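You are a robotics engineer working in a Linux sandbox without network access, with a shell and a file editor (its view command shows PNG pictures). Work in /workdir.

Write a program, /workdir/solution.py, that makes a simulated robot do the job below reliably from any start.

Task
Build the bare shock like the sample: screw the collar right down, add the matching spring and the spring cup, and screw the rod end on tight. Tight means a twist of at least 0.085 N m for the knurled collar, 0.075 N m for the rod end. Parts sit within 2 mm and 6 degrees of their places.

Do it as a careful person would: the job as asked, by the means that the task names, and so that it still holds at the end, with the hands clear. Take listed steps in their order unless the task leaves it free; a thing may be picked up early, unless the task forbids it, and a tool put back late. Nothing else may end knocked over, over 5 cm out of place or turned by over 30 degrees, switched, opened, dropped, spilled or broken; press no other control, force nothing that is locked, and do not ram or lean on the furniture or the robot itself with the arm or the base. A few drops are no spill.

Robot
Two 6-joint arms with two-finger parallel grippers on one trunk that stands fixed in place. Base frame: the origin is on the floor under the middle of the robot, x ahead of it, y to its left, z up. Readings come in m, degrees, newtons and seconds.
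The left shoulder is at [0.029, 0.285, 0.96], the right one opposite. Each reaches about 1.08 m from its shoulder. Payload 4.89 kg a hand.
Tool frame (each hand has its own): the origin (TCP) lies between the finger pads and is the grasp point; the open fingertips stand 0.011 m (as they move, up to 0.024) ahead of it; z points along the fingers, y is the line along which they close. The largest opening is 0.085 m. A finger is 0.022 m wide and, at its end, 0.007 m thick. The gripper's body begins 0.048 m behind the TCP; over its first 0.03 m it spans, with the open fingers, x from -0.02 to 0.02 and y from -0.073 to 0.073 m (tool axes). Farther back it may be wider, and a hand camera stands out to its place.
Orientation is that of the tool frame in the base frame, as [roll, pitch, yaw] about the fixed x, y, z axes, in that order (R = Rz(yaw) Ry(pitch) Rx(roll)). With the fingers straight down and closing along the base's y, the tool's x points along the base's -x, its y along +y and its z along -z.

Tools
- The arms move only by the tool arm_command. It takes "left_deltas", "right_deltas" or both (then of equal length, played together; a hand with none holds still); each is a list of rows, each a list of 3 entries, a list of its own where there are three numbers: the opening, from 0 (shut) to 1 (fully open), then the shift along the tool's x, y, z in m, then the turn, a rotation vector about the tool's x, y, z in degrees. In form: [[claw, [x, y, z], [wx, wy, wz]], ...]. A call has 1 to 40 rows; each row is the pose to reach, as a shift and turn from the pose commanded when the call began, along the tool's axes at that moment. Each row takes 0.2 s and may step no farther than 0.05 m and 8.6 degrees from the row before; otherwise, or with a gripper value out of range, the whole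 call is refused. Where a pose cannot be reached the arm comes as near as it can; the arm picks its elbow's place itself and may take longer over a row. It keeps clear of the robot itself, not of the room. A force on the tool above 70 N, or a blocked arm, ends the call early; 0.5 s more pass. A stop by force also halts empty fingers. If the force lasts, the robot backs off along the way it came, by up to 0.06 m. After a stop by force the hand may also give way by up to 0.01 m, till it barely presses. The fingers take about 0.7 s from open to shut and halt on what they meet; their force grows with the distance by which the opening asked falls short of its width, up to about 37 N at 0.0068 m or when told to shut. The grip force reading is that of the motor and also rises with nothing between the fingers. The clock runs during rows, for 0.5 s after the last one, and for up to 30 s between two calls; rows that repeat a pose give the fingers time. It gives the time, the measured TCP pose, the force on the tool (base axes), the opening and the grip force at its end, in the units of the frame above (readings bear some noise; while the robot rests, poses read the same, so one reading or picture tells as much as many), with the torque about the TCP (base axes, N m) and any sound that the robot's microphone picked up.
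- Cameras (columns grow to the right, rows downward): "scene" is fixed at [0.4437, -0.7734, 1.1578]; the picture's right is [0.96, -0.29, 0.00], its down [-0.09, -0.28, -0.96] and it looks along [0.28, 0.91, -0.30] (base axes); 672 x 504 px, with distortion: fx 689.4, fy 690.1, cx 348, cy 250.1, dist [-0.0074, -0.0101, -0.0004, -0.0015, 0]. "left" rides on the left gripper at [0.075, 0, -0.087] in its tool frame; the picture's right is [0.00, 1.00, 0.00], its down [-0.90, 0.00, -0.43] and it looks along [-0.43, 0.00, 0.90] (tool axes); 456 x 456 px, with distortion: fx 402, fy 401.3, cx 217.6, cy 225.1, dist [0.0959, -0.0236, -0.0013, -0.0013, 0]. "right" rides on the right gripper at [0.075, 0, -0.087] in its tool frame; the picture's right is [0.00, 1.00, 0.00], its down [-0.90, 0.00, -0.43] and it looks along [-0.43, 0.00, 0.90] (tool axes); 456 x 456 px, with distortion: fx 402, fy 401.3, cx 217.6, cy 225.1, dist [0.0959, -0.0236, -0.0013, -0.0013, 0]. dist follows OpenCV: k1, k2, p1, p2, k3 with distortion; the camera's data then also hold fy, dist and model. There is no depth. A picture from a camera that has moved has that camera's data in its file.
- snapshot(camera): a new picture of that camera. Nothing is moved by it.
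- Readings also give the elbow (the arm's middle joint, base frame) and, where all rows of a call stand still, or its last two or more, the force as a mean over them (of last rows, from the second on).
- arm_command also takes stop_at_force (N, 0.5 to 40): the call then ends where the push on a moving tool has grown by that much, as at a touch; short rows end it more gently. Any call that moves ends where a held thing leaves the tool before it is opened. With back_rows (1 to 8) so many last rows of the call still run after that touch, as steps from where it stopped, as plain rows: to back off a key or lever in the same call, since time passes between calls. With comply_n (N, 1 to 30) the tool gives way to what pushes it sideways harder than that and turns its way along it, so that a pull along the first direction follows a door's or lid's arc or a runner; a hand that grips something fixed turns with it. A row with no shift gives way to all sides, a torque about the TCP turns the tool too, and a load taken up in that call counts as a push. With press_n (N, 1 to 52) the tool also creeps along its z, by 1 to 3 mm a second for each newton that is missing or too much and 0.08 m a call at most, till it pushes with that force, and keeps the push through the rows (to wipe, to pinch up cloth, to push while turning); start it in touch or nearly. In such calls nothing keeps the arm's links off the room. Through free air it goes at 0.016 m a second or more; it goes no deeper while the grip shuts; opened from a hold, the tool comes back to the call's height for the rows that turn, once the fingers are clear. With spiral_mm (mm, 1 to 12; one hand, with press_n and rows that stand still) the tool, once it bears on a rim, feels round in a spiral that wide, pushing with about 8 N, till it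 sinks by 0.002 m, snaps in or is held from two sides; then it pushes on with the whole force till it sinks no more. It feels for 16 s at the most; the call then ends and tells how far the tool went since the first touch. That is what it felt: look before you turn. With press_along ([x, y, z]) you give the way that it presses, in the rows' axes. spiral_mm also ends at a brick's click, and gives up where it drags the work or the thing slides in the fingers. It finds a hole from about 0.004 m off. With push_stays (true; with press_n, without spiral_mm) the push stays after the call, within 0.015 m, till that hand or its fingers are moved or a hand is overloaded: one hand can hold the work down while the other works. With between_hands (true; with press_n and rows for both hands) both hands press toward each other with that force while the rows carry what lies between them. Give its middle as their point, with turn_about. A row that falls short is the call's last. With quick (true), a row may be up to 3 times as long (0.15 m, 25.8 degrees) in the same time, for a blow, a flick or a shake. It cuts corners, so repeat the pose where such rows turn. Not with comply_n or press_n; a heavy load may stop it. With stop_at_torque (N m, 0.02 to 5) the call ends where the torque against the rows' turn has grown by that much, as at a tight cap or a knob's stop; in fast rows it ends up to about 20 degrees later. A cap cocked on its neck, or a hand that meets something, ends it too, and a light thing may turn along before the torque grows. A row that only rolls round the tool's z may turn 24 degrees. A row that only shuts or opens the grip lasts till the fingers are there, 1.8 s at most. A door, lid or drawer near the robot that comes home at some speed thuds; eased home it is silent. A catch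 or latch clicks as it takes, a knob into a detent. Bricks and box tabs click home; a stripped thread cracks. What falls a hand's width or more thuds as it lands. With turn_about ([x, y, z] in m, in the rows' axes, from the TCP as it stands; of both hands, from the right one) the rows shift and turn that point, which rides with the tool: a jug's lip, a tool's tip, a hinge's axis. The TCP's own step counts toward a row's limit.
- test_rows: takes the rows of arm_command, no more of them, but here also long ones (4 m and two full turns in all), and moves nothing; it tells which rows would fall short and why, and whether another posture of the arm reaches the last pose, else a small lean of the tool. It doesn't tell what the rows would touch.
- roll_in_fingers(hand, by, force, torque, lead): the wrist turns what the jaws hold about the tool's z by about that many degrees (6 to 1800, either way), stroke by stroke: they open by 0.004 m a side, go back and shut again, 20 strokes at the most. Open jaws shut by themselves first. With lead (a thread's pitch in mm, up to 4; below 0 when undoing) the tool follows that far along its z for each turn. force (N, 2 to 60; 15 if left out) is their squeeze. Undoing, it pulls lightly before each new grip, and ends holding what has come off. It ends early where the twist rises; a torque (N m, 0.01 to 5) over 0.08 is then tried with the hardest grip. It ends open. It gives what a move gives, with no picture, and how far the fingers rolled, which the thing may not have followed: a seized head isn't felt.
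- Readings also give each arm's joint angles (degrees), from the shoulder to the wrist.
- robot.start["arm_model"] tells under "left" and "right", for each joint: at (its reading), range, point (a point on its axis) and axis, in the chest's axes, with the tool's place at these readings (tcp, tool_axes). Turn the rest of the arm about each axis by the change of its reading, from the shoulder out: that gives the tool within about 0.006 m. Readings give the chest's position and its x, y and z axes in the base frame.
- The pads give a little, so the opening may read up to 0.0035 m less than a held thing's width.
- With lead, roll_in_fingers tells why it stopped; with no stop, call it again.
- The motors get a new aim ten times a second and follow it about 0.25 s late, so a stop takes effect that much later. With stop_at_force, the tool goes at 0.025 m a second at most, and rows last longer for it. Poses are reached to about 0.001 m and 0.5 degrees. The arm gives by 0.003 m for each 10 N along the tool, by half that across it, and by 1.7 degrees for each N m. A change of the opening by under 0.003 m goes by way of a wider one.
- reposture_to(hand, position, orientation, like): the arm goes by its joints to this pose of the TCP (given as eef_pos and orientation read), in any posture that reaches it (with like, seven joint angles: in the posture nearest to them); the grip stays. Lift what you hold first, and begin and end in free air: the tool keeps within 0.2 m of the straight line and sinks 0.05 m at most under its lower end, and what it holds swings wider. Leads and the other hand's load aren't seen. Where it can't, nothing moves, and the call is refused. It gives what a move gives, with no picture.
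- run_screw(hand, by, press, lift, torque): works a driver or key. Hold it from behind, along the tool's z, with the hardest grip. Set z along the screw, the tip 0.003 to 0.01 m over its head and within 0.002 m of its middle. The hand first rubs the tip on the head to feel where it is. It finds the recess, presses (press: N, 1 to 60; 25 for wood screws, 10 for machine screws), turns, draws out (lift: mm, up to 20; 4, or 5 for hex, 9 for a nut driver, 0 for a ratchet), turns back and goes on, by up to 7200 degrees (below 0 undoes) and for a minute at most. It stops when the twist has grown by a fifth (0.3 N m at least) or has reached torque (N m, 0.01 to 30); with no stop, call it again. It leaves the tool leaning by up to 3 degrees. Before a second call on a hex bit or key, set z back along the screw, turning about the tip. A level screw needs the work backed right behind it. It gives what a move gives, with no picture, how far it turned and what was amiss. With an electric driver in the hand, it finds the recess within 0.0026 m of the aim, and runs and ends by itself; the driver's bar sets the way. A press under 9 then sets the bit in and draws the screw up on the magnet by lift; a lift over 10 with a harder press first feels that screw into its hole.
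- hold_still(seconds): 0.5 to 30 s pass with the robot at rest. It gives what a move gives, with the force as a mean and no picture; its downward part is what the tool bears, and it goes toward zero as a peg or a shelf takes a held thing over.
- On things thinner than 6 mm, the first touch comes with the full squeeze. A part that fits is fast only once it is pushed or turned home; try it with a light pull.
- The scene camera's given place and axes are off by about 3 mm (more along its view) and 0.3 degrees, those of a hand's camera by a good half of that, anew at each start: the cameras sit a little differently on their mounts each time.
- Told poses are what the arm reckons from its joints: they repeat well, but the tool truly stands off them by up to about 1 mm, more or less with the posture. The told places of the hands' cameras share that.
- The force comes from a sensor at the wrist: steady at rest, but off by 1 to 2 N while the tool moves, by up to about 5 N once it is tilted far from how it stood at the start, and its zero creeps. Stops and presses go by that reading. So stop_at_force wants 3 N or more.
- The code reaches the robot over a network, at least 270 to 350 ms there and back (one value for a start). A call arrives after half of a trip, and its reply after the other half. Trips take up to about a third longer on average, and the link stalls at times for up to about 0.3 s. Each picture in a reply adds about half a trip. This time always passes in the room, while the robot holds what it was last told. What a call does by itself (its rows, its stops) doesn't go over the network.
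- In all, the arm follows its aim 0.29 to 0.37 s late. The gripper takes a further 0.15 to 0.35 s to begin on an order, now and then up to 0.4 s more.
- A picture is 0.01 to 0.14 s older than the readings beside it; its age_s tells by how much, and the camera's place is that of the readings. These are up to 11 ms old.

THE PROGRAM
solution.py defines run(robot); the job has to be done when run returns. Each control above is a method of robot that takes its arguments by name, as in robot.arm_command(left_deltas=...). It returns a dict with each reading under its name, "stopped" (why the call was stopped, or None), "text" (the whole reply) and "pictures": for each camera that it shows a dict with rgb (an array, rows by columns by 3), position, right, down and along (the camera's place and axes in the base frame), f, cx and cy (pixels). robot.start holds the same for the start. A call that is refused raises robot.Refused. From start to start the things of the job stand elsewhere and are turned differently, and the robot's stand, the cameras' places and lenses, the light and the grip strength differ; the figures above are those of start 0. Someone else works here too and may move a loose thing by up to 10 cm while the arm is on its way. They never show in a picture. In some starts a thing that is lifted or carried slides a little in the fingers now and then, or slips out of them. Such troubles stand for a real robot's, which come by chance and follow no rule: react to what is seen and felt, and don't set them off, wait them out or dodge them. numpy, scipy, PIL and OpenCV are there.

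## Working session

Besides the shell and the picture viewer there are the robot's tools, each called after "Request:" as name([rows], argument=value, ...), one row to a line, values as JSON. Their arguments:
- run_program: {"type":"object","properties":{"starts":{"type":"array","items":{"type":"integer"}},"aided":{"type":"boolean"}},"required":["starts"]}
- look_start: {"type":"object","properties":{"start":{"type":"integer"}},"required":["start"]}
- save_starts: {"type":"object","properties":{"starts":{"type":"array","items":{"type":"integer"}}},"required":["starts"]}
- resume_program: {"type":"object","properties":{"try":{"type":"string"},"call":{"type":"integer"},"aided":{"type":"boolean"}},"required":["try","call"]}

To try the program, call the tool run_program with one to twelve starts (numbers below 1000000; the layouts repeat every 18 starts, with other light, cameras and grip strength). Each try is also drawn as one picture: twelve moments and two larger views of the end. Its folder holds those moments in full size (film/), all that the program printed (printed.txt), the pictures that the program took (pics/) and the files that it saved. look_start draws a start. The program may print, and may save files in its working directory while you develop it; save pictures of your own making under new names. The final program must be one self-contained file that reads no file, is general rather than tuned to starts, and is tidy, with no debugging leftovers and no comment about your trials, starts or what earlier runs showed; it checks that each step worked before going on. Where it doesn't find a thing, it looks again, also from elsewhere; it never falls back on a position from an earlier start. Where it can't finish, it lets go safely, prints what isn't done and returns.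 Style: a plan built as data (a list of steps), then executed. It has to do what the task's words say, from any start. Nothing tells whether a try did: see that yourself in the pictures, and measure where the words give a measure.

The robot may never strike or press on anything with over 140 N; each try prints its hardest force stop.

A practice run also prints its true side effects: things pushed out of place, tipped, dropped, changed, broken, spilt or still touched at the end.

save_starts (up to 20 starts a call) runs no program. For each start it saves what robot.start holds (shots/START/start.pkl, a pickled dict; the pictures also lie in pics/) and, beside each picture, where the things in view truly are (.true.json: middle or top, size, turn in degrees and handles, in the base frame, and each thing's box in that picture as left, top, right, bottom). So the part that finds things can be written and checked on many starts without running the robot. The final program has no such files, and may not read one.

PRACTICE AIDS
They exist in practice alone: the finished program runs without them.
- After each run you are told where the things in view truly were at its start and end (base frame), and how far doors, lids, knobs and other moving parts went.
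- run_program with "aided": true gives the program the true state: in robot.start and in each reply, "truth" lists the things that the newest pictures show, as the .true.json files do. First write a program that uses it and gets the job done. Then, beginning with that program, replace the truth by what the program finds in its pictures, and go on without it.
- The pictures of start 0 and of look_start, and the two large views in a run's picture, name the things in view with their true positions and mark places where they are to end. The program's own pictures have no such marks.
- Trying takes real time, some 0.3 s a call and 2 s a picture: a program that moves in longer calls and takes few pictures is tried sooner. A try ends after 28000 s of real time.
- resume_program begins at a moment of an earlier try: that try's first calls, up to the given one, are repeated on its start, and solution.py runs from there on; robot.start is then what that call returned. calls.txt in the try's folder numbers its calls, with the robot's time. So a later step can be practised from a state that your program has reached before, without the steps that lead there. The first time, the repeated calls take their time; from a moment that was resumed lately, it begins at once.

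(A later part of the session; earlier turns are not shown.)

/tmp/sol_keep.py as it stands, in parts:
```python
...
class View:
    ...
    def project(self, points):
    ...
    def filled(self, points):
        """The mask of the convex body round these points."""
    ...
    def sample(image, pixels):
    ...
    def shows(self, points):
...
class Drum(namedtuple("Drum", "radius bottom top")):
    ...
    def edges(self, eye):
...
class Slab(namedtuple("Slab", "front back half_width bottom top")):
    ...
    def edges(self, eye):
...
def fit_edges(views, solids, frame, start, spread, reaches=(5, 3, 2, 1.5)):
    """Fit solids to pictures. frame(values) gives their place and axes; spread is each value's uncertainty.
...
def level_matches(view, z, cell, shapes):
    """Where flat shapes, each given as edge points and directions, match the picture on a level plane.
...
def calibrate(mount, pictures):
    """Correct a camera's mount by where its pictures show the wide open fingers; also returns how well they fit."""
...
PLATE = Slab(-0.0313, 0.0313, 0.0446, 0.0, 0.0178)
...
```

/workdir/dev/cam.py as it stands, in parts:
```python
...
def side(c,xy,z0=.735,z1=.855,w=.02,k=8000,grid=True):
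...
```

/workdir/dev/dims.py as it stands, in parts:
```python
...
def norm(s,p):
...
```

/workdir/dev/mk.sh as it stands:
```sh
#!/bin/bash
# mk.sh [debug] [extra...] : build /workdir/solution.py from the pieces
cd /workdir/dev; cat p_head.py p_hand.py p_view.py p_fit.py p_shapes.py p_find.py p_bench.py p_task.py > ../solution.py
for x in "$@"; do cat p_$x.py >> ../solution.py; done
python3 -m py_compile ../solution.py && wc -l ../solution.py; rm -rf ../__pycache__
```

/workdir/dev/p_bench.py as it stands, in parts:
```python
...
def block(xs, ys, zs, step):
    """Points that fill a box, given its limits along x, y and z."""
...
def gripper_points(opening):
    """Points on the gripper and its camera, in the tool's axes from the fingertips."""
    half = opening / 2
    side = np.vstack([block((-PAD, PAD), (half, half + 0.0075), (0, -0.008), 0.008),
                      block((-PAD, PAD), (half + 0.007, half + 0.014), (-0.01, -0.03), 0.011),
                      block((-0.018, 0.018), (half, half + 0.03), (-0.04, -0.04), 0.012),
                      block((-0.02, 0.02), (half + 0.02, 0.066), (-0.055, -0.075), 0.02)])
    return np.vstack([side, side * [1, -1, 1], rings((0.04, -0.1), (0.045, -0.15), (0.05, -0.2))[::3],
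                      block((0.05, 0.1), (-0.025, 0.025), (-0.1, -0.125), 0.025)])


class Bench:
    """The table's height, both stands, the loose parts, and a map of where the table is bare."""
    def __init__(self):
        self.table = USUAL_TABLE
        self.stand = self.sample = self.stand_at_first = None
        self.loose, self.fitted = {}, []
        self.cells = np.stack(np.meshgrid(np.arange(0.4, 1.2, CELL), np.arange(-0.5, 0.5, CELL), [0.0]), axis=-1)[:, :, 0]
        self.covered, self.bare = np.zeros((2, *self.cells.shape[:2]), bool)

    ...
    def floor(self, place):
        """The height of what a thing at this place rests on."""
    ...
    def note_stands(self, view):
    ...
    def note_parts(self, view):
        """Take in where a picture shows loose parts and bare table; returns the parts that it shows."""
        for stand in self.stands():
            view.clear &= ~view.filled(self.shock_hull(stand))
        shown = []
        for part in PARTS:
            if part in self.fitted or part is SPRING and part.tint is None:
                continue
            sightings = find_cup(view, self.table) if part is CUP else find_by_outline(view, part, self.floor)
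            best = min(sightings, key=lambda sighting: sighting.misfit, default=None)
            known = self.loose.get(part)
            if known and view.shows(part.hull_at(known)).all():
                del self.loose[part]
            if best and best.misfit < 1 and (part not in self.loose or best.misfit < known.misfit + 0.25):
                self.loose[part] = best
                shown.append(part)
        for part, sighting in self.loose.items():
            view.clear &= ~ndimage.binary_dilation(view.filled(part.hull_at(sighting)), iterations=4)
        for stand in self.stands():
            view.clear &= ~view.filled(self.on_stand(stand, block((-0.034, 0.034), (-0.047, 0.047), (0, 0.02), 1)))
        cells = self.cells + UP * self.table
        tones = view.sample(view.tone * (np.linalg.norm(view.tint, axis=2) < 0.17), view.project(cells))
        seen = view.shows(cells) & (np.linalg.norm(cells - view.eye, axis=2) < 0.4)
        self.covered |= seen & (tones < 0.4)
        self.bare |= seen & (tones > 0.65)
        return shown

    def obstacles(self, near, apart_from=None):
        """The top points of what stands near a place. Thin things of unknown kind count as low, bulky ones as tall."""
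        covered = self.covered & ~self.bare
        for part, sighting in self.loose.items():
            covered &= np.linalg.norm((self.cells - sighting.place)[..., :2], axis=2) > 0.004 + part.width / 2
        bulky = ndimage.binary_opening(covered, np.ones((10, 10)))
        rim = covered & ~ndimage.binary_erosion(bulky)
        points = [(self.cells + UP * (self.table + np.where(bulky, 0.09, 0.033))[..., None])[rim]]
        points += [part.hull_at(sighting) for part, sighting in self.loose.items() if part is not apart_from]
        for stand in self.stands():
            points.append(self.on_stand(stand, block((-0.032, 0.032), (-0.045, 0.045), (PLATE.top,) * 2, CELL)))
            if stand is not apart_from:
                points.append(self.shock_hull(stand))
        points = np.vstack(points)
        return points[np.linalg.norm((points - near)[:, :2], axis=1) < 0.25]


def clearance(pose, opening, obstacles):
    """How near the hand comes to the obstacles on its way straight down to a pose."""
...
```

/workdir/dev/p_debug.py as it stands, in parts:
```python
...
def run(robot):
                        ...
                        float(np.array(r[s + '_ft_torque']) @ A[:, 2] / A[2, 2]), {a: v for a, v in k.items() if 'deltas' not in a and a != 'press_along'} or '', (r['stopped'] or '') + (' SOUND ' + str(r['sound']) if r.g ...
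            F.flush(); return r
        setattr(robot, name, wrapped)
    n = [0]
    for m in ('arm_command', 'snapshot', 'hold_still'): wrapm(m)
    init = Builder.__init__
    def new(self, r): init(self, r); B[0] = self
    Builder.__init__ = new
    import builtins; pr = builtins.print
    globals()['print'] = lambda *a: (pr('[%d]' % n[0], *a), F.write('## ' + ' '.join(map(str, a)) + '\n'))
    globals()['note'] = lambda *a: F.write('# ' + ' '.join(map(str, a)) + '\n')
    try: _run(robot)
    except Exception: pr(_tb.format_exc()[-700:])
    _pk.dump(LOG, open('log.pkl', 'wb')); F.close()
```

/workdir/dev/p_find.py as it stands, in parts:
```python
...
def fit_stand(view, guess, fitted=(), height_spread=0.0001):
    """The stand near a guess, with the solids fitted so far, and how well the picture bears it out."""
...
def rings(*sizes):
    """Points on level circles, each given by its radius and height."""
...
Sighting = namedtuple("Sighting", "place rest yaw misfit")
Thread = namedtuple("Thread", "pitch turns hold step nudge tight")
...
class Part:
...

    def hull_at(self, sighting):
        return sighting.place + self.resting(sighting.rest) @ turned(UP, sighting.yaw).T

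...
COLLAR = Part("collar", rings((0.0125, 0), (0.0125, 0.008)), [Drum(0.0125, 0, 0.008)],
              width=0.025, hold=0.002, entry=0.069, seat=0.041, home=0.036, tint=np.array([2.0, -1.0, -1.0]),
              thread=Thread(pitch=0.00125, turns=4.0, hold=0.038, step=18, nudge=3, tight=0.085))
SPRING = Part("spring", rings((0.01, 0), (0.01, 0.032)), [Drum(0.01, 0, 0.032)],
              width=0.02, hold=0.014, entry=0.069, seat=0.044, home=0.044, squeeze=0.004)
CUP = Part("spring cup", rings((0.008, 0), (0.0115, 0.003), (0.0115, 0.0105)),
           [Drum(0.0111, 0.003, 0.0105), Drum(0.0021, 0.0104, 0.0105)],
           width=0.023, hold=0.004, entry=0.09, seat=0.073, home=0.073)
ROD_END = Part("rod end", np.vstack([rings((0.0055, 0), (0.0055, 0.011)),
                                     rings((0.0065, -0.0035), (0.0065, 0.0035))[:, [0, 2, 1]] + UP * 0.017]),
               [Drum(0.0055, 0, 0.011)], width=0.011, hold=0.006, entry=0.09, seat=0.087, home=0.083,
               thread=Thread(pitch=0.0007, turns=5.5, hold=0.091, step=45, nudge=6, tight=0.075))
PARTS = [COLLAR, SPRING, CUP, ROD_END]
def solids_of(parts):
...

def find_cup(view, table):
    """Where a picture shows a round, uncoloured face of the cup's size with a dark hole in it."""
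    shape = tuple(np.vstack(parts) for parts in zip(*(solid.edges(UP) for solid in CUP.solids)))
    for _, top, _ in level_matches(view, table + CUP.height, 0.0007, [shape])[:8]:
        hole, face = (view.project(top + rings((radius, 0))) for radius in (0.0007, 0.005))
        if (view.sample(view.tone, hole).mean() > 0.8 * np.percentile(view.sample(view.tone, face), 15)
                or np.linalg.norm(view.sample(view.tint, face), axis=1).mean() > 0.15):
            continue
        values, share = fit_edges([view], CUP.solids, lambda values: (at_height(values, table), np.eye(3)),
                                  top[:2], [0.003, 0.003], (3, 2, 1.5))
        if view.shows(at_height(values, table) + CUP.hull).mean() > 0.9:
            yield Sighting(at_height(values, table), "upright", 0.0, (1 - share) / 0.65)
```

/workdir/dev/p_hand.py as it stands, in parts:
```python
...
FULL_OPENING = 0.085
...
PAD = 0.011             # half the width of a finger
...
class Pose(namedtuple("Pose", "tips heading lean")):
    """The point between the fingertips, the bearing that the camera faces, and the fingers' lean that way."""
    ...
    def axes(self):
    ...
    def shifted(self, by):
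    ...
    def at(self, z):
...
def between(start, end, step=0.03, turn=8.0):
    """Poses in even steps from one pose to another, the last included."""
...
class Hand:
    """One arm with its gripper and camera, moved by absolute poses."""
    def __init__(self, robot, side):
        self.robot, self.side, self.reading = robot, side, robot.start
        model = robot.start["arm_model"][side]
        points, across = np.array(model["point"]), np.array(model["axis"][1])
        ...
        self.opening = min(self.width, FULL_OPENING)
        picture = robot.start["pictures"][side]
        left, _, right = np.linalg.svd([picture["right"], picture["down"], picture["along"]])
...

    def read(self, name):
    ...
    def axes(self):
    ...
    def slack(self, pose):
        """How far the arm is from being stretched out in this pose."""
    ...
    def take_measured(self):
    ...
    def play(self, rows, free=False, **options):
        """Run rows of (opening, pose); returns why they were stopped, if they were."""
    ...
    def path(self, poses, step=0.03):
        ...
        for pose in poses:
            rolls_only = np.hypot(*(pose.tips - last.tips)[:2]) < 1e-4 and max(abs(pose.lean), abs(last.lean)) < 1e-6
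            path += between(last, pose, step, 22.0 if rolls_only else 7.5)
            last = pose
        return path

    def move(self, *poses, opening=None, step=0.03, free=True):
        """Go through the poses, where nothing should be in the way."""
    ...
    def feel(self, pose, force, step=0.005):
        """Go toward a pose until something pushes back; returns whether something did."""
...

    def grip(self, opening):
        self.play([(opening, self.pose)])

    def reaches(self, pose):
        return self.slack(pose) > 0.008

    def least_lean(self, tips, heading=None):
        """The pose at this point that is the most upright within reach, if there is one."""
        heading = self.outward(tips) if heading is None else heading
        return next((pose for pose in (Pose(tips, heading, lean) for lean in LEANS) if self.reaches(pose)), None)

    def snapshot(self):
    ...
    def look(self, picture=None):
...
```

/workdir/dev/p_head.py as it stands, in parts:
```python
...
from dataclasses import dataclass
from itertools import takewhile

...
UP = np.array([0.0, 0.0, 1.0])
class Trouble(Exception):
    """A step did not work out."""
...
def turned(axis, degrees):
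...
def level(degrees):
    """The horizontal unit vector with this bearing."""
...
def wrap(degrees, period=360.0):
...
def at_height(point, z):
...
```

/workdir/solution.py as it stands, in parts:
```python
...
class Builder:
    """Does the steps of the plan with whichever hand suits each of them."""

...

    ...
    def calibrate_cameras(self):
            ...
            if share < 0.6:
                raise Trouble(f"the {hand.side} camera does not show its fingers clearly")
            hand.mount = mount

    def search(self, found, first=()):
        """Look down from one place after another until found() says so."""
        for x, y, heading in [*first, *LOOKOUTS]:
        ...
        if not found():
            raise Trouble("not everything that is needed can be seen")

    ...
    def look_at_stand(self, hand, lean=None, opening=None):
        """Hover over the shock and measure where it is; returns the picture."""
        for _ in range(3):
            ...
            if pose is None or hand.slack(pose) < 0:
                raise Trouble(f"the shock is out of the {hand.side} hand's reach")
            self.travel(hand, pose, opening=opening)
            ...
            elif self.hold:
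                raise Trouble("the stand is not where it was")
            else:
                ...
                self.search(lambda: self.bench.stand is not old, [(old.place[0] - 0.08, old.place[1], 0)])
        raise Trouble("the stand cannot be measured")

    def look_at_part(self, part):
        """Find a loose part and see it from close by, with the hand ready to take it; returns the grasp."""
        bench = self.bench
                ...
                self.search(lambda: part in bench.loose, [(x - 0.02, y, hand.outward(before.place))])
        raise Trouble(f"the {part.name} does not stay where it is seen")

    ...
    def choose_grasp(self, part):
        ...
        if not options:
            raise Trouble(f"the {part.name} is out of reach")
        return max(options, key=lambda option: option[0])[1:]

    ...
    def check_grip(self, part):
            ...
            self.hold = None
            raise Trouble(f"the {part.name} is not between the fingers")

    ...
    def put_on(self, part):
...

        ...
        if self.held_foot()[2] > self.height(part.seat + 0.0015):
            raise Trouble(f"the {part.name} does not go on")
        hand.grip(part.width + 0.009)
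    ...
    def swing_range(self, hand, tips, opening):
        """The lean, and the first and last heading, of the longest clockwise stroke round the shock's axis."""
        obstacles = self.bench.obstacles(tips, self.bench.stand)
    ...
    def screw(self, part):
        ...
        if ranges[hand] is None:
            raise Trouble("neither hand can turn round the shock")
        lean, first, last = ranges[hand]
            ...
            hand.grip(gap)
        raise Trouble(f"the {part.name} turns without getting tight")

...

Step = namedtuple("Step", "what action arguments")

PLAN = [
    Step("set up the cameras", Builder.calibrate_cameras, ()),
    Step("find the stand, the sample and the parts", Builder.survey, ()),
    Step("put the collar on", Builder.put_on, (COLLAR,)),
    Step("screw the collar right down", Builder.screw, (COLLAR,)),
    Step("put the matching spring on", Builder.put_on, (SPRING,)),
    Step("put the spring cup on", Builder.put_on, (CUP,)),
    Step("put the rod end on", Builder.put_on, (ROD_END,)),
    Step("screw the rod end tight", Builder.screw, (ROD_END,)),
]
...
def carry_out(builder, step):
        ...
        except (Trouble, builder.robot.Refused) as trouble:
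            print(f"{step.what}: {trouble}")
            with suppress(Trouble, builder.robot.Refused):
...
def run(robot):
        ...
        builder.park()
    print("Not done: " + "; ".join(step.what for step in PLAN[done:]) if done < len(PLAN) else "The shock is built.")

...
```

View /tmp/z.png

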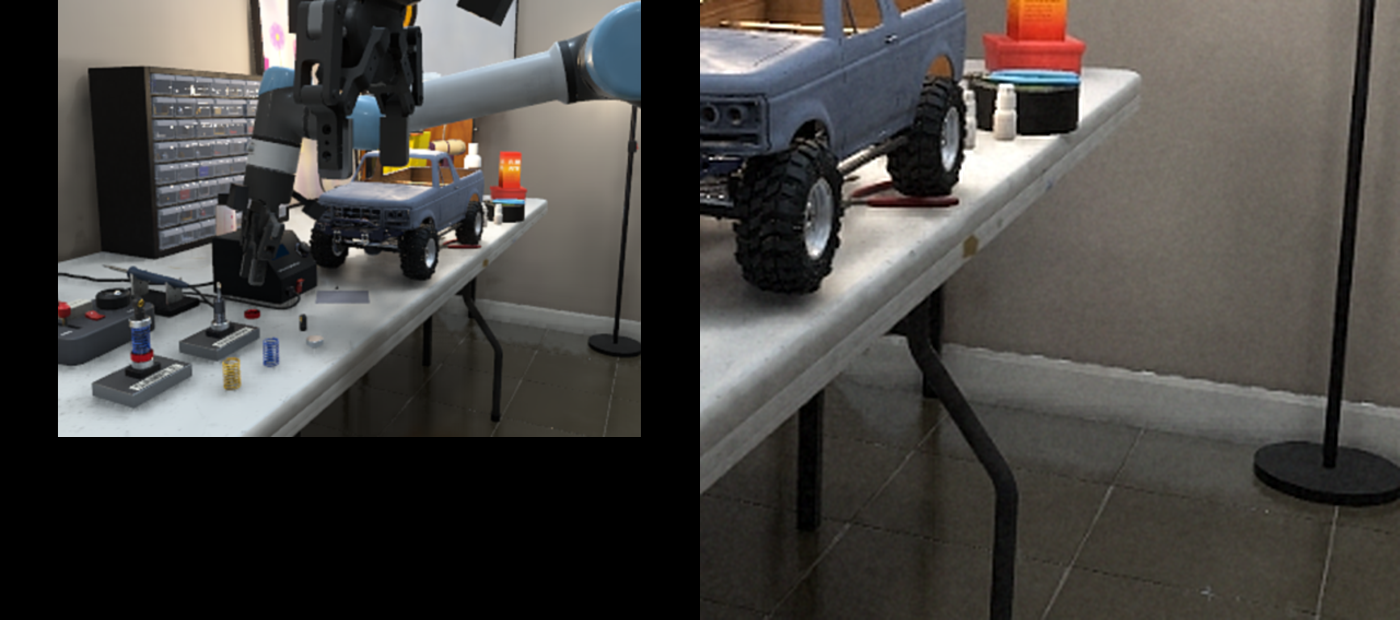

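```bash
cd /workdir/dev && cp p_task.py old_task.py.txt && python3 - <<'E'
import re
def sub(f,a,b):
    s=open(f).read(); assert s.count(a)==1,(f,a,s.count(a)); open(f,'w').write(s.replace(a,b))
sub('p_hand.py','''            rolls_only = np.hypot(*(pose.tips - last.tips)[:2]) < 1e-4 and max(abs(pose.lean), abs(last.lean)) < 1e-6
            path += between(last, pose, step, 22.0 if rolls_only else 7.5)
            last = pose
        return path
''','''            rolls = np.allclose(pose.tips, last.tips) and pose.lean == last.lean == 0 and abs(pose.heading - last.heading) > 30
            path += [last] + between(last, pose, step, 22.0) if rolls else between(last, pose, step, 7.5)
            last = pose
        return path

    def route(self, goal):
        """Poses that lead to a goal: straight, or by way of a place where the wrist is free to turn."""
        if all(self.slack(pose) > 0 for pose in self.path([goal])):
            return [goal]
        near = at_height(self.base + 0.75 * level(self.outward(goal.tips)), goal.tips[2])
        return [Pose(near, self.pose.heading, 0), Pose(near, goal.heading, 0), goal]
''')
sub('p_hand.py','''    def grip(self, opening):
        self.play([(opening, self.pose)])
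''','''    def grip(self, opening):
        self.play([(opening, self.pose)])

    @property
    def grips_something(self):
        return self.width > self.opening + 0.002

    def release(self):
        if self.grips_something:
            self.grip(self.width + 0.009)
''')
sub('p_bench.py','''block((-0.02, 0.02), (half + 0.02, 0.066), (-0.055, -0.075), 0.02)])
    return np.vstack([side, side * [1, -1, 1], rings((0.04, -0.1), (0.045, -0.15), (0.05, -0.2))[::3],
                      block((0.05, 0.1), (-0.025, 0.025), (-0.1, -0.125), 0.025)])''','''block((-0.02, 0.02), (half + 0.02, 0.07), (-0.055, -0.1), 0.023)])
    return np.vstack([side, side * [1, -1, 1], rings((0.04, -0.1), (0.045, -0.15), (0.05, -0.2))[::3],
                      block((-0.06, 0.1), (-0.025, 0.025), (-0.1, -0.125), 0.027)])''')
sub('p_bench.py','np.where(bulky, 0.09, 0.033)','np.where(bulky, 0.11, 0.035)')
sub('p_bench.py','self.loose, self.fitted = {}, []','self.loose, self.first_places, self.fitted = {}, {}, []')
sub('p_bench.py','''                self.loose[part] = best
''','''                self.loose[part] = best
                self.first_places.setdefault(part, best.place)
''')
sub('p_bench.py','find_cup(view, self.table) if','find_cup(view, self.table, self.floor) if')
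sub('p_bench.py','''    def obstacles(self''','''    def spots(self):
        """Places that are surely on the table: where the parts first stood, and halfway between those."""
        pairs = combinations_with_replacement(self.first_places.values(), 2)
        return [at_height((one + other) / 2, self.table) for one, other in pairs]

    def obstacles(self''')
sub('p_head.py','from itertools import takewhile','from itertools import combinations_with_replacement, takewhile')
s=open('p_find.py').read()
s=s[:s.index('def find_cup')]+'''def find_cup(view, table, floor):
    """Where a picture shows a round, uncoloured face of the cup's size with a dark hole in it."""
    shape = tuple(np.vstack(parts) for parts in zip(*(solid.edges(UP) for solid in CUP.solids)))
    for z in (table, table + PLATE.top):
        for _, top, _ in level_matches(view, z + CUP.height, 0.0007, [shape])[:8]:
            hole, face = (view.project(top + rings((radius, 0))) for radius in (0.0007, 0.005))
            if (floor(top) != z or np.linalg.norm(view.sample(view.tint, face), axis=1).mean() > 0.15
                    or view.sample(view.tone, hole).mean() > 0.8 * np.percentile(view.sample(view.tone, face), 15)):
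                continue
            values, share = fit_edges([view], CUP.solids, lambda values: (at_height(values, z), np.eye(3)),
                                      top[:2], [0.003, 0.003], (3, 2, 1.5))
            if view.shows(at_height(values, z) + CUP.hull).mean() > 0.9:
                yield Sighting(at_height(values, z), "upright", 0.0, (1 - share) / 0.65)
'''
s=s.replace('Thread(pitch=0.00125, turns=4.0, hold=0.038, step=18, nudge=3, tight=0.085)','Thread(pitch=0.00125, turns=4, hold=0.002, step=15, nudge=4, tight=0.085)')
s=s.replace('''entry=0.09, seat=0.087, home=0.083,
               thread=Thread(pitch=0.0007, turns=5.5, hold=0.091, step=45, nudge=6, tight=0.075))''','''entry=0.09, seat=0.087, home=0.083, squeeze=0.011,
               thread=Thread(pitch=0.0007, turns=6, hold=0.0135, step=30, nudge=7.5, tight=0.075))''')
open('p_find.py','w').write(s)
E
cat > p_task.py <<'E'

# ---------------------------------------------------------------- the work

CARRY = 0.13            # the fingertips' height over the table on the way: above both shocks
NEAR = 0.055            # their height for a close look at a loose part
RAISING_LEAN = 30       # a lying part is taken at this lean and set on its foot at 90 degrees less
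PRESS = 0.0035          # the arm is aimed this much lower while it screws, which keeps the stand from turning along
LOOKOUTS = [(0.77, 0.12, 0), (0.77, -0.07, 0), (0.70, 0.27, 0), (0.70, -0.20, 0), (0.66, 0.03, 0),
            (0.82, 0.17, -50), (0.82, -0.12, 60), (0.74, 0.05, -75), (0.74, -0.03, 75)]      # x, y, heading

Hold = namedtuple("Hold", "part foot origin")       # foot: from the fingertips, with the heading taken as zero


class Builder:
    """Does the steps of the plan with whichever hand suits each of them."""

    def __init__(self, robot):
        self.robot, self.bench = robot, Bench()
        self.hands = [Hand(robot, "left"), Hand(robot, "right")]
        self.hand = self.hold = None
        self.tables = {}            # the table's height as each hand's camera measures it
        self.blocked = []           # poses that the hand could not get down to
        self.turns = {}             # how far each part has been screwed on
        self.last_heading = 0.0     # with which the newest part on the shock was let go

    # ---- getting about

    def height(self, above):
        return self.bench.table + above

    def rise(self):
        hand = self.hand
        if hand.pose.tips[2] < self.height(CARRY) - 0.003:
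            hand.move(hand.pose.at(self.height(CARRY)), step=0.02)

    def descend(self, pose):
        """Go down among things, ready to stop at a touch."""
        if self.hand.feel(pose, 6) and self.hand.tips[2] > pose.tips[2] + 0.002:
            self.blocked.append(pose)
            raise Trouble("the hand met something on its way down")

    def park(self):
        if self.hand:
            self.rise()
            hand, back = self.hand, self.hand.pose.tips - [0.12, 0, 0]
            self.hand = None
            hand.move(*hand.route(Pose(at_height(back, max(back[2], self.height(0.2))), hand.outward(back), 10.0)),
                      hand.rest, step=0.04)

    def travel(self, hand, goal, opening=None):
        """Bring a hand to a pose over the work, with the other hand out of its way."""
        if hand is self.hand:
            self.rise()
        else:
            self.park()
            self.hand = hand
            self.bench.table = self.tables.get(hand, self.bench.table)
            front = at_height(goal.tips - [0.12, 0, 0], max(goal.tips[2], self.height(0.2)))
            hand.move(Pose(front, hand.outward(front), 10.0), opening=opening, step=0.04)
        hand.move(*hand.route(goal), opening=opening)

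    # ---- looking

    def calibrate_cameras(self):
        for hand in self.hands:
            pictures = [self.robot.start["pictures"][hand.side]] if hand.width > FULL_OPENING - 0.001 else []
            hand.move(hand.rest, opening=FULL_OPENING, step=0.04)
            mount, share = calibrate(hand.mount, pictures + [hand.snapshot()])
            if share < 0.6:
                raise Trouble(f"the {hand.side} camera does not show its fingers clearly")
            hand.mount = mount

    def search(self, found, first=()):
        """Look down from one place after another until found() says so."""
        for x, y, heading in [*first, *LOOKOUTS]:
            if found():
                return
            tips = np.array([x, y, self.height(0.22)])
            hand = max(self.hands, key=lambda hand: hand.slack(Pose(tips, heading, 0)) + 0.04 * (hand is self.hand))
            pose = hand.least_lean(tips, heading)
            if pose:
                self.travel(hand, pose, opening=FULL_OPENING)
                view = hand.look()
                self.bench.note_stands(view)
                self.bench.note_parts(view)
        if not found():
            raise Trouble("not everything that is needed can be seen")

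    def survey(self):
        bench = self.bench
        self.search(lambda: bench.stand and bench.sample and all(part in bench.loose for part in PARTS))

    def refit_stand(self, view):
        bench, first = self.bench, self.hand not in self.tables
        guess = bench.stand._replace(place=at_height(bench.stand.place, bench.table))
        fits = (fit_stand(view, guess._replace(yaw=guess.yaw + turn), solids_of(bench.fitted), 0.003 if first else 0.0001)
                for turn in (0, -6, -12, 6, -18, -24, -30, -36))
        stand = next((stand for stand, share in fits if share > 0.62), None)
        if stand:
            bench.stand = stand
            bench.table = self.tables.setdefault(self.hand, stand.place[2])
        return stand is not None

    def look_at_stand(self, hand, lean=None, opening=None):
        """Hover over the shock and measure where it is; returns the picture."""
        for _ in range(3):
            tips = at_height(self.bench.stand.place, self.height(CARRY))
            pose = hand.least_lean(tips) if lean is None else Pose(tips, hand.outward(tips), lean)
            if pose is None or hand.slack(pose) < 0:
                raise Trouble(f"the shock is out of the {hand.side} hand's reach")
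            self.travel(hand, pose, opening=opening)
            view = hand.look()
            if self.hold:
                view.clear &= ~ndimage.binary_dilation(view.filled(self.held_foot() + self.hold.part.hull), iterations=3)
            if self.refit_stand(view):
                if np.hypot(*(self.bench.stand.place - tips)[:2]) < 0.008:
                    return view
            elif self.hold:
                raise Trouble("the stand is not where it was")
            else:
                old = self.bench.stand
                self.search(lambda: self.bench.stand is not old, [(old.place[0] - 0.08, old.place[1], 0)])
        raise Trouble("the stand cannot be measured")

    def inspect(self):
        """A picture of the shock from the side."""
        hand, place = self.hand, self.bench.stand.place
        heading = hand.outward(place)
        self.travel(hand, Pose(at_height(place - 0.04 * level(heading), self.height(CARRY)), heading, 26), opening=0.06)
        return hand.look()

    def look_at_part(self, part):
        """Find a loose part and see it from close by, with the hand ready to take it; returns the grasp."""
        bench = self.bench
        for _ in range(6):
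            self.search(lambda: part in bench.loose)
            hand, grasp = self.choose_grasp(part)
            if hand not in self.tables:
                bench.note_parts(self.look_at_stand(hand, opening=0.06))
                continue
            before = bench.loose[part]
            self.travel(hand, grasp.at(self.height(CARRY)), opening=part.width + 0.011)
            self.descend(grasp.at(before.place[2] + NEAR))
            if part in bench.note_parts(hand.look()):
                now = bench.loose[part]
                turn = wrap(now.yaw - before.yaw, part.symmetry(now.rest)) if part.symmetry(now.rest) else 0
                if now.rest == before.rest and np.linalg.norm(now.place - before.place) < 0.004 and abs(turn) < 12:
                    return grasp.shifted(now.place - before.place)._replace(heading=grasp.heading + turn)
            else:
                bench.loose.pop(part, None)
                x, y = before.place[:2]
                self.search(lambda: part in bench.loose, [(x - 0.02, y, hand.outward(before.place))])
        raise Trouble(f"the {part.name} does not stay where it is seen")

    # ---- taking parts and setting them down

    def grasps(self, part, hand):
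        """The headings and leans with which a hand can take a part, each with a measure of its drawbacks."""
        sighting = self.bench.loose[part]
        above, outward = at_height(sighting.place, self.height(CARRY)), hand.outward(sighting.place)
        if sighting.rest == "lying":
            for turn in (0, 180):
                heading = outward + wrap(sighting.yaw + turn - outward)
                if turn == 180 or part is not ROD_END:
                    yield heading, RAISING_LEAN, 0
                steepest = hand.least_lean(above, heading)
                if steepest and steepest.lean < RAISING_LEAN:
                    yield heading, steepest.lean, 8 + 0.3 * steepest.lean
            return
        at_shock = hand.least_lean(at_height(self.bench.stand.place, above[2]))
        swings = [(swing, 0) for swing in range(-150, 151, 15)]
        if part is ROD_END:
            swings = [(wrap(sighting.yaw - outward, 180) + turn + skew, abs(skew) / 8 + 4 * (turn % 180 > 0))
                      for turn in range(-180, 181, 90) for skew in (-12, 0, 12)]
        for swing, drawback in swings:
            steepest = hand.least_lean(above, outward + swing)
            if steepest and at_shock:
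                lean = max(steepest.lean, at_shock.lean)
                yield steepest.heading, lean, drawback + 0.3 * lean + 0.015 * abs(swing)

    def merit(self, pose, opening, obstacles):
        """How well a pose keeps clear of things, and of the ways down that were found blocked."""
        tried = sum(np.hypot(*(pose.tips - other.tips)[:2]) < 0.02 and abs(wrap(pose.heading - other.heading, 180)) < 35
                    for other in self.blocked)
        return np.interp(clearance(pose, opening, obstacles), [0, 0.008, 0.02], [0, 15, 19]) - 15 * tried

    def choose_grasp(self, part):
        sighting = self.bench.loose[part]
        obstacles, options = self.bench.obstacles(sighting.place, part), []
        for hand in self.hands:
            for heading, lean, drawback in self.grasps(part, hand):
                lowest = 0.001 + PAD * np.sin(np.radians(lean))
                offset = UP * lowest - 0.0015 * level(heading) if sighting.rest == "lying" else UP * max(lowest, part.hold)
                pose = Pose(sighting.place + offset, heading, lean)
                if hand.reaches(pose) and hand.reaches(pose.at(self.height(CARRY))):
                    merit = self.merit(pose, part.width + 0.011, obstacles) - drawback + 1.5 * (hand is self.hand)
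                    options.append((merit, hand, pose))
        if not options:
            raise Trouble(f"the {part.name} is out of reach")
        return max(options, key=lambda option: option[0])[1:]

    def choose_landing(self, part, sighting, grasp):
        """Where to set down a part that was lying: on its foot, or else lying so that it can be raised next."""
        hand, raising, options = self.hand, grasp.lean == RAISING_LEAN, []
        above = part.height / 2 + 0.0015 if raising else grasp.tips[2] - sighting.place[2]
        for spot in self.bench.spots():
            obstacles = self.bench.obstacles(spot)
            room = np.hypot(*(obstacles - spot)[:, :2].T).min(initial=0.05)
            for swing in range(-150, 151, 15):
                pose = Pose(spot + UP * above, hand.outward(spot) + swing, grasp.lean - 90 * raising)
                suits = abs(swing if raising else wrap(swing + sighting.yaw - grasp.heading)) >= 120
                if suits and hand.reaches(pose) and hand.reaches(pose.at(self.height(CARRY))):
                    options.append((self.merit(pose, part.width + 0.011, obstacles) + 500 * room, pose))
        if not options:
            raise Trouble(f"there is no place to set the {part.name} down")
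        return max(options, key=lambda option: option[0])[1]

    def held_foot(self):
        return self.hand.tips + turned(UP, self.hand.pose.heading) @ self.hold.foot

    def check_grip(self, part):
        if not self.hand.grips_something or self.hand.width > part.width + 0.0045:
            self.hold = None
            raise Trouble(f"the {part.name} is not between the fingers")

    def set_down(self, pose):
        hand = self.hand
        self.travel(hand, pose.at(self.height(CARRY)))
        hand.feel(pose.shifted(-UP * 0.003), 4)
        if hand.tips[2] > pose.tips[2] + 0.012:
            self.blocked.append(pose)
            raise Trouble("the hand met something on its way down")
        hand.move(hand.pose.shifted(UP * 0.001), free=False)
        self.hold = None
        hand.release()
        self.rise()

    def take(self, part):
        """Get a part into the fingers upright; one that has fallen over is first set on its foot."""
        for _ in range(5):
            grasp = self.look_at_part(part)
            hand, sighting = self.hand, self.bench.loose[part]
            hand.move(grasp.at(hand.pose.tips[2]))
            self.descend(grasp)
            hand.grip(part.width - part.squeeze)
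            del self.bench.loose[part]
            self.check_grip(part)
            self.hold = Hold(part, turned(UP, -hand.pose.heading) @ (sighting.place - hand.tips) * [1, 0, 1], grasp)
            if sighting.rest == "upright":
                return
            landing = self.choose_landing(part, sighting, grasp)
            self.set_down(landing)
            x, y = landing.tips[:2]
            self.search(lambda: part in self.bench.loose, [(x - 0.02, y, 0)])
        raise Trouble(f"the {part.name} does not stay on its foot")

    # ---- putting parts on

    def put_on(self, part):
        self.take(part)
        hand = self.hand
        self.look_at_stand(hand, self.hold.origin.lean)
        self.check_grip(part)
        axis = self.bench.stand.place

        def with_foot_at(z):
            return hand.pose._replace(tips=at_height(axis, self.height(z)) - (self.held_foot() - hand.tips))

        def push_home():
            hand.feel(with_foot_at(part.seat - 0.004), 8, step=0.002)
            self.check_grip(part)
            return self.held_foot()[2] < self.height(part.seat + 0.0015)

        for _ in range(3):
            hand.move(with_foot_at(part.entry + 0.012), with_foot_at(part.entry + 0.006), step=0.012)
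            if np.hypot(*(self.held_foot() - axis)[:2]) < 0.0004:
                break
        if not push_home():
            hand.play([(hand.opening, hand.pose)] * 4, press_n=5, spiral_mm=3, press_along=(hand.axes.T @ -UP).tolist())
            if not push_home():
                raise Trouble(f"the {part.name} does not go on")
        self.hold, self.last_heading = None, hand.pose.heading
        hand.release()
        self.bench.fitted.append(part)
        self.inspect()

    # ---- screwing

    def stroke(self, hand, tips, opening):
        """The lean, and the first and last heading, of the longest clockwise stroke round the shock's axis."""
        obstacles = self.bench.obstacles(tips, self.bench.stand)
        obstacles, outward = obstacles[obstacles[:, 2] > self.height(0.03)], hand.outward(tips)

        def limit(lean, way):
            poses = (Pose(tips, outward + swing * way, lean) for swing in range(5, 180, 5))
            free = takewhile(lambda pose: hand.reaches(pose) and clearance(pose, opening, obstacles) > 0.004, poses)
            return outward + 5 * way * len(list(free))

        for lean in (0, 8, 12, 16, 20, 24, 28):
            if hand.reaches(Pose(tips, outward, lean)):
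                first, last = limit(lean, 1), limit(lean, -1)
                spare = (first - last + 0.1) % 90
                if first - last > 89:
                    return lean, first - spare / 2, last + spare / 2
        return None

    def turn_part(self, part, last, twists):
        """Turn the gripped part on to a heading, in ever smaller steps toward its seat; returns whether it is tight."""
        hand, thread = self.hand, part.thread
        while hand.pose.heading > last + 1:
            angle = hand.pose.heading - last
            if max(twists[-2:], default=0) > 0.06:
                angle = min(angle, thread.nudge)
            else:
                angle = min(angle, max(thread.step, 360 * (thread.turns - 0.75 - self.turns[part])))
            hand.move(hand.pose._replace(heading=hand.pose.heading - angle), free=False)
            self.turns[part] += angle / 360
            twists.append(hand.twist)
            loaded = sum(twist > 0.07 for twist in twists[-30:])
            if len(twists) > 2 and np.mean(twists[-3:]) > thread.tight + (0.045 if loaded < 10 else 0.02):
                return True
            if loaded > 20 or self.turns[part] > thread.turns + 3:
                raise Trouble(f"the {part.name} turns without getting tight")
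        return False

    def screw(self, part):
        bench, thread, gap = self.bench, part.thread, part.width + 0.01
        self.turns.setdefault(part, 0.0)

        def tips():
            foot = max(part.home, part.seat - thread.pitch * self.turns[part])
            return at_height(bench.stand.place, self.height(foot + thread.hold))

        strokes = {hand: self.stroke(hand, tips(), gap) for hand in self.hands}
        hand = min(self.hands, key=lambda hand: strokes[hand][0] - (hand is self.hand) if strokes[hand] else 99)
        if strokes[hand] is None:
            raise Trouble("neither hand can turn round the shock")
        lean, first, last = strokes[hand]
        self.look_at_stand(hand, opening=gap)
        start = Pose(tips(), first - (first - self.last_heading) % 90, lean)
        self.travel(hand, start.at(self.height(CARRY)))
        self.descend(start)
        twists, tight = [], False
        while not tight:
            hand.move(start)
            hand.grip(part.width - part.squeeze)
            self.check_grip(part)
            hand.move(start.shifted(-UP * PRESS), free=False)
            tight = self.turn_part(part, last, twists)
            self.last_heading = hand.pose.heading
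            hand.move(hand.pose._replace(tips=tips()), free=False)
            hand.grip(gap)
            start = Pose(tips(), first, lean)
        self.inspect()

    # ---- ending

    def let_go(self):
        """Put back whatever is held and raise the hand."""
        hand = self.hand
        if hand is None:
            return
        hand.take_measured()
        if self.hold and hand.grips_something:
            self.set_down(self.hold.origin)
        self.hold = None
        hand.release()
        self.rise()


Step = namedtuple("Step", "what action arguments")

PLAN = [
    Step("set up the cameras", Builder.calibrate_cameras, ()),
    Step("find the stand, the sample and the parts", Builder.survey, ()),
    Step("put the collar on", Builder.put_on, (COLLAR,)),
    Step("screw the collar right down", Builder.screw, (COLLAR,)),
    Step("put the matching spring on", Builder.put_on, (SPRING,)),
    Step("put the spring cup on", Builder.put_on, (CUP,)),
    Step("put the rod end on", Builder.put_on, (ROD_END,)),
    Step("screw the rod end tight", Builder.screw, (ROD_END,)),
]
TRIES = 5


def carry_out(builder, step):
    for _ in range(TRIES):
        try:
            step.action(builder, *step.arguments)
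            return True
        except (Trouble, builder.robot.Refused) as trouble:
            print(f"{step.what}: {trouble}")
            with suppress(Trouble, builder.robot.Refused):
                builder.let_go()
    return False


def run(robot):
    builder = Builder(robot)
    done = len(list(takewhile(lambda step: carry_out(builder, step), PLAN)))
    with suppress(Trouble, robot.Refused):
        builder.park()
    print("Not done: " + "; ".join(step.what for step in PLAN[done:]) if done < len(PLAN) else "The shock is built.")
E
python3 - <<'E'
def sub(f,a,b):
    s=open(f).read(); assert s.count(a)==1,(f,a,s.count(a)); open(f,'w').write(s.replace(a,b))
sub('p_find.py','''    def hull_at(self''','''    def symmetry(self, rest):
        """The turn about the vertical after which it looks the same; zero if it does so after any."""
        return 180 * ((rest == "lying") + (self is ROD_END))

    def hull_at(self''')
sub('p_debug.py','''    import builtins''','''    for nm in ('move', 'feel', 'grip'):
        def mk(fn):
            def wrapped(self, *a, **k):
                before = B[0].hold
                r = fn(self, *a, **k)
                if B[0].hold or fn.__name__ == 'grip' and _sys._getframe(1).f_code.co_name == 'take': self.snapshot()
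                return r
            return wrapped
        setattr(Hand, nm, mk(getattr(Hand, nm)))
    import builtins''')
E
./mk.sh debug
```

```text
1211 ../solution.py
```

```bash
cd /workdir && dev/mk.sh debug && grep -m2 "grip<take" runs/010_start42/trace.txt | cut -c1-120; sed -n '129,131p' runs/010_start42/trace.txt | cut -c1-120
```

```text
1211 ../solution.py
16 t36 r grip<take<put_on tips 0.8238 -0.0407 0.7422 hd 116.4 ln 12.1 w 0.0248 F [0.3, 0.4, 0.8] tw 0.007  
130 t288 l grip<take<put_on tips 0.7890 0.0728 0.7537 hd -160.5 ln 16.1 w 0.0196 F [0.0, 0.8, 0.2] tw 0.020  
129 t286 l feel<take<put_on tips 0.7890 0.0728 0.7536 hd -160.5 ln 16.1 w 0.0311 F [0.4, 1.3, 0.7] tw 0.041 {'stop_at_fo
130 t288 l grip<take<put_on tips 0.7890 0.0728 0.7537 hd -160.5 ln 16.1 w 0.0196 F [0.0, 0.8, 0.2] tw 0.020  
131 PIC#14 look<take<put_on blue coi=[0.789, 0.072, 0.756]/161.0/0 spring c=[0.851, 0.015, 0.745]/-106.0/0 knurled =[0.9
```

Request:
run_program(starts=[44,48,54], aided=true)

```text
start 44: the program ran to its end; ended at 478 s after 242 calls; force stops 0; side effects: none; picture: runs/012_start44/film.png
truly, at the start (base frame, m): blue coil spring middle [0.766, 0.015, 0.756], turned 111.0 degrees; spring cup middle [0.906, -0.027, 0.745], turned -84.0 degrees; knurled collar middle [0.806, -0.04, 0.744], turned -8.0 degrees; rod end middle [0.817, 0.011, 0.752], turned 141.0 degrees; left front truck wheel middle [0.754, -0.356, 0.793], turned to 0.0 degrees (shut 0.0, open 360.0); left tow shackle middle [0.822, -0.26, 0.827], turned to 0.0 degrees (shut 0.0, open 100.0); model truck middle [0.85, -0.51, 0.834], turned -90.0 degrees; truck body shell middle [0.85, -0.533, 0.892], turned -90.0 degrees; temperature dial middle [0.912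, -0.202, 0.816], turned to 0.0 degrees (shut 0.0, open 240.0); sandpaper sheet middle [0.833, -0.196, 0.741], its own corners [[0.856, -0.144, 0.74], [0.777, -0.187, 0.74], [0.81, -0.248, 0.74], [0.889, -0.206, 0.74]], 100% lying open; battery pack middle [0.828, -0.54, 0.834], turned -90.0 degrees; yellow coil spring middle [0.787, 0.158, 0.756], turned -20.0 degrees; soldering station switch middle [0.894, -0.154, 0.762], turned to -12.0 degrees (shut -12.0, open 12.0)
truly, at the end (base frame, m): blue coil spring middle [0.876, 0.069, 0.8], turned 115.0 degrees; spring cup middle [0.876, 0.07, 0.818], turned -83.0 degrees; knurled collar middle [0.875, 0.07, 0.78], turned 29.0 degrees; rod end middle [0.875, 0.07, 0.835], turned -60.0 degrees; left front truck wheel middle [0.754, -0.356, 0.793], turned to 0.0 degrees (shut 0.0, open 360.0); left tow shackle middle [0.822, -0.26, 0.827], turned to 0.0 degrees (shut 0.0, open 100.0); yellow coil spring middle [0.787, 0.158, 0.756], turned -20.0 degrees; right tow shackle middle [0.878, -0.26, 0.827], turned to 0.0 degrees (shut 0.0, open 100.0); model truck middle [0.85, -0.51, 0.834], turned -90.0 degrees; sandpaper sheet middle [0.833, -0.196, 0.741], its own corners [[0.856, -0.144, 0.74], [0.777, -0.187, 0.74], [0.81, -0.248, 0.74], [0.889, -0.206, 0.74]], 100% lying open; truck body shell middle [0.85, -0.533, 0.892], turned -90.0 degrees; temperature dial middle [0.912, -0.202, 0.816], turned to 0.0 degrees (shut 0.0, open 240.0); sample shock middle [0.876, 0.205, 0.794], turned -90.0 degrees
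truly, parts that move: left front truck wheel turns from 0 (shut) to 360 (open) degrees: 0 at the start, 0 to 0 on the way, 0 at the end; left tow shackle turns from 0 (shut) to 100 (open) degrees: 0 at the start, 0 to 0 on the way, 0 at the end; temperature dial turns from 0 (shut) to 240 (open) degrees: 0 at the start, 0 to 0 on the way, 0 at the end; soldering station switch turns from -12 (shut) to 12 (open) degrees: -12 at the start, -12 to -12 on the way, -12 at the end; right tow shackle turns from 0 (shut) to 100 (open) degrees: 0 at the start, 0 to 0 on the way, 0 at the end; transmitter power switch turns from -12 (shut) to 12 (open) degrees: -12 at the start, -12 to -12 on the way, -12 at the end; throttle lever slides from -22 (shut) to 22 (open) mm: -0 at the start, -0 to -0 on the way, -0 at the end; steering wheel turns from -35 (shut) to 35 (open) degrees: -0 at the start, -0 to -0 on the way, -0 at the end
[242] The shock is built.

start 48: the program ran to its end; ended at 906 s after 427 calls; force stops 0; side effects: none; picture: runs/012_start48/film.png
truly, at the start (base frame, m): blue coil spring middle [0.81, -0.119, 0.756], turned 12.0 degrees; spring cup middle [0.857, 0.008, 0.745], turned -79.0 degrees; knurled collar middle [0.857, -0.107, 0.744], turned 124.0 degrees; rod end middle [0.798, -0.044, 0.752], turned 71.0 degrees; left tow shackle middle [0.872, -0.36, 0.827], turned to 0.0 degrees (shut 0.0, open 100.0)
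truly, at the end (base frame, m): blue coil spring middle [0.925, -0.031, 0.8], turned -83.0 degrees; spring cup middle [0.926, -0.031, 0.818], turned -54.0 degrees; knurled collar middle [0.926, -0.031, 0.78], turned 11.0 degrees; rod end middle [0.926, -0.031, 0.835], turned -155.0 degrees; left front truck wheel middle [0.804, -0.456, 0.793], turned to 0.0 degrees (shut 0.0, open 360.0); left tow shackle middle [0.872, -0.36, 0.827], turned to 0.0 degrees (shut 0.0, open 100.0); tie rod middle [0.888, -0.424, 0.806], slid to 0.0 (shut -0.008, open 0.008); right tow shackle middle [0.928, -0.36, 0.827], turned to 0.0 degrees (shut 0.0, open 100.0); sandpaper sheet middle [0.883, -0.296, 0.741], its own corners [[0.906, -0.244, 0.74], [0.827, -0.287, 0.74], [0.86, -0.348, 0.74], [0.939, -0.306, 0.74]], 100% lying open
truly, parts that move: left tow shackle turns from 0 (shut) to 100 (open) degrees: 0 at the start, 0 to 0 on the way, 0 at the end; right tow shackle turns from 0 (shut) to 100 (open) degrees: 0 at the start, 0 to 0 on the way, 0 at the end; left front truck wheel turns from 0 (shut) to 360 (open) degrees: 0 at the start, 0 to 0 on the way, 0 at the end; tie rod slides from -8 (shut) to 8 (open) mm: 0 at the start, 0 to 0 on the way, 0 at the end; transmitter power switch turns from -12 (shut) to 12 (open) degrees: -12 at the start, -12 to -12 on the way, -12 at the end; steering wheel turns from -35 (shut) to 35 (open) degrees: -0 at the start, -0 to -0 on the way, -0 at the end; throttle lever slides from -22 (shut) to 22 (open) mm: -0 at the start, -0 to -0 on the way, -0 at the end; soldering station switch turns from -12 (shut) to 12 (open) degrees: -12 at the start, -12 to -12 on the way, -12 at the end
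[169] put the matching spring on: the right hand was stopped: stopped in row 9 (right hand): the held thing left the tool; the commanded pose is now the measured one
[427] The shock is built.

start 54: the program ran to its end; ended at 516 s after 258 calls; force stops 0; side effects: none; picture: runs/012_start54/film.png
truly, at the start (base frame, m): blue coil spring middle [0.749, -0.038, 0.756], turned -113.0 degrees; spring cup middle [0.715, -0.083, 0.745], turned -104.0 degrees; knurled collar middle [0.851, -0.107, 0.744], turned -81.0 degrees; rod end middle [0.749, -0.149, 0.752], turned 161.0 degrees; left tow shackle middle [0.772, -0.36, 0.827], turned to 0.0 degrees (shut 0.0, open 100.0); left front truck wheel middle [0.704, -0.456, 0.793], turned to 0.0 degrees (shut 0.0, open 360.0); left steering knuckle middle [0.73, -0.453, 0.795], turned to 0.0 degrees (shut -14.0, open 14.0); right tow shackle middle [0.828, -0.36, 0.827], turned to 0.0 degrees (shut 0.0, open 100.0); tie rod middle [0.788, -0.424, 0.806], slid to 0.0 (shut -0.008, open 0.008); temperature dial middle [0.862, -0.302, 0.816], turned to 0.0 degrees (shut 0.0, open 240.0); sandpaper sheet middle [0.783, -0.296, 0.741], its own corners [[0.806, -0.244, 0.74], [0.727, -0.287, 0.74], [0.76, -0.348, 0.74], [0.839, -0.306, 0.74]], 100% lying open; yellow coil spring middle [0.737, 0.058, 0.756], turned -20.0 degrees; soldering station switch middle [0.844, -0.254, 0.762], turned to -12.0 degrees (shut -12.0, open 12.0); model truck middle [0.8, -0.61, 0.834], turned -90.0 degrees; sample shock middle [0.826, 0.105, 0.794], turned -90.0 degrees; soldering station middle [0.967, -0.3, 0.794], turned -90.0 degrees
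truly, at the end (base frame, m): blue coil spring middle [0.827, -0.031, 0.8], turned -120.0 degrees; spring cup middle [0.827, -0.031, 0.818], turned -110.0 degrees; knurled collar middle [0.826, -0.032, 0.78], turned -154.0 degrees; rod end middle [0.826, -0.032, 0.835], turned 89.0 degrees; left tow shackle middle [0.772, -0.36, 0.827], turned to 0.0 degrees (shut 0.0, open 100.0); left front truck wheel middle [0.704, -0.456, 0.793], turned to 0.0 degrees (shut 0.0, open 360.0); left steering knuckle middle [0.73, -0.453, 0.795], turned to 0.0 degrees (shut -14.0, open 14.0); right tow shackle middle [0.828, -0.36, 0.827], turned to 0.0 degrees (shut 0.0, open 100.0); tie rod middle [0.788, -0.424, 0.806], slid to 0.0 (shut -0.008, open 0.008); sandpaper sheet middle [0.783, -0.296, 0.741], its own corners [[0.806, -0.244, 0.74], [0.727, -0.287, 0.74], [0.76, -0.348, 0.74], [0.839, -0.306, 0.74]], 100% lying open; temperature dial middle [0.862, -0.302, 0.816], turned to 0.0 degrees (shut 0.0, open 240.0); soldering station switch middle [0.844, -0.254, 0.762], turned to -12.0 degrees (shut -12.0, open 12.0); yellow coil spring middle [0.737, 0.058, 0.756], turned -20.0 degrees; sample shock middle [0.826, 0.105, 0.794], turned -90.0 degrees; model truck middle [0.8, -0.61, 0.834], turned -90.0 degrees; soldering station middle [0.967, -0.3, 0.794], turned -90.0 degrees
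truly, parts that move: left tow shackle turns from 0 (shut) to 100 (open) degrees: 0 at the start, 0 to 0 on the way, 0 at the end; left front truck wheel turns from 0 (shut) to 360 (open) degrees: 0 at the start, 0 to 0 on the way, 0 at the end; left steering knuckle turns from -14 (shut) to 14 (open) degrees: 0 at the start, 0 to 0 on the way, 0 at the end; right tow shackle turns from 0 (shut) to 100 (open) degrees: 0 at the start, 0 to 0 on the way, 0 at the end; tie rod slides from -8 (shut) to 8 (open) mm: 0 at the start, 0 to 0 on the way, 0 at the end; temperature dial turns from 0 (shut) to 240 (open) degrees: 0 at the start, 0 to 0 on the way, 0 at the end; soldering station switch turns from -12 (shut) to 12 (open) degrees: -12 at the start, -12 to -12 on the way, -12 at the end; steering wheel turns from -35 (shut) to 35 (open) degrees: -0 at the start, -0 to -0 on the way, -0 at the end
[258] The shock is built.
```

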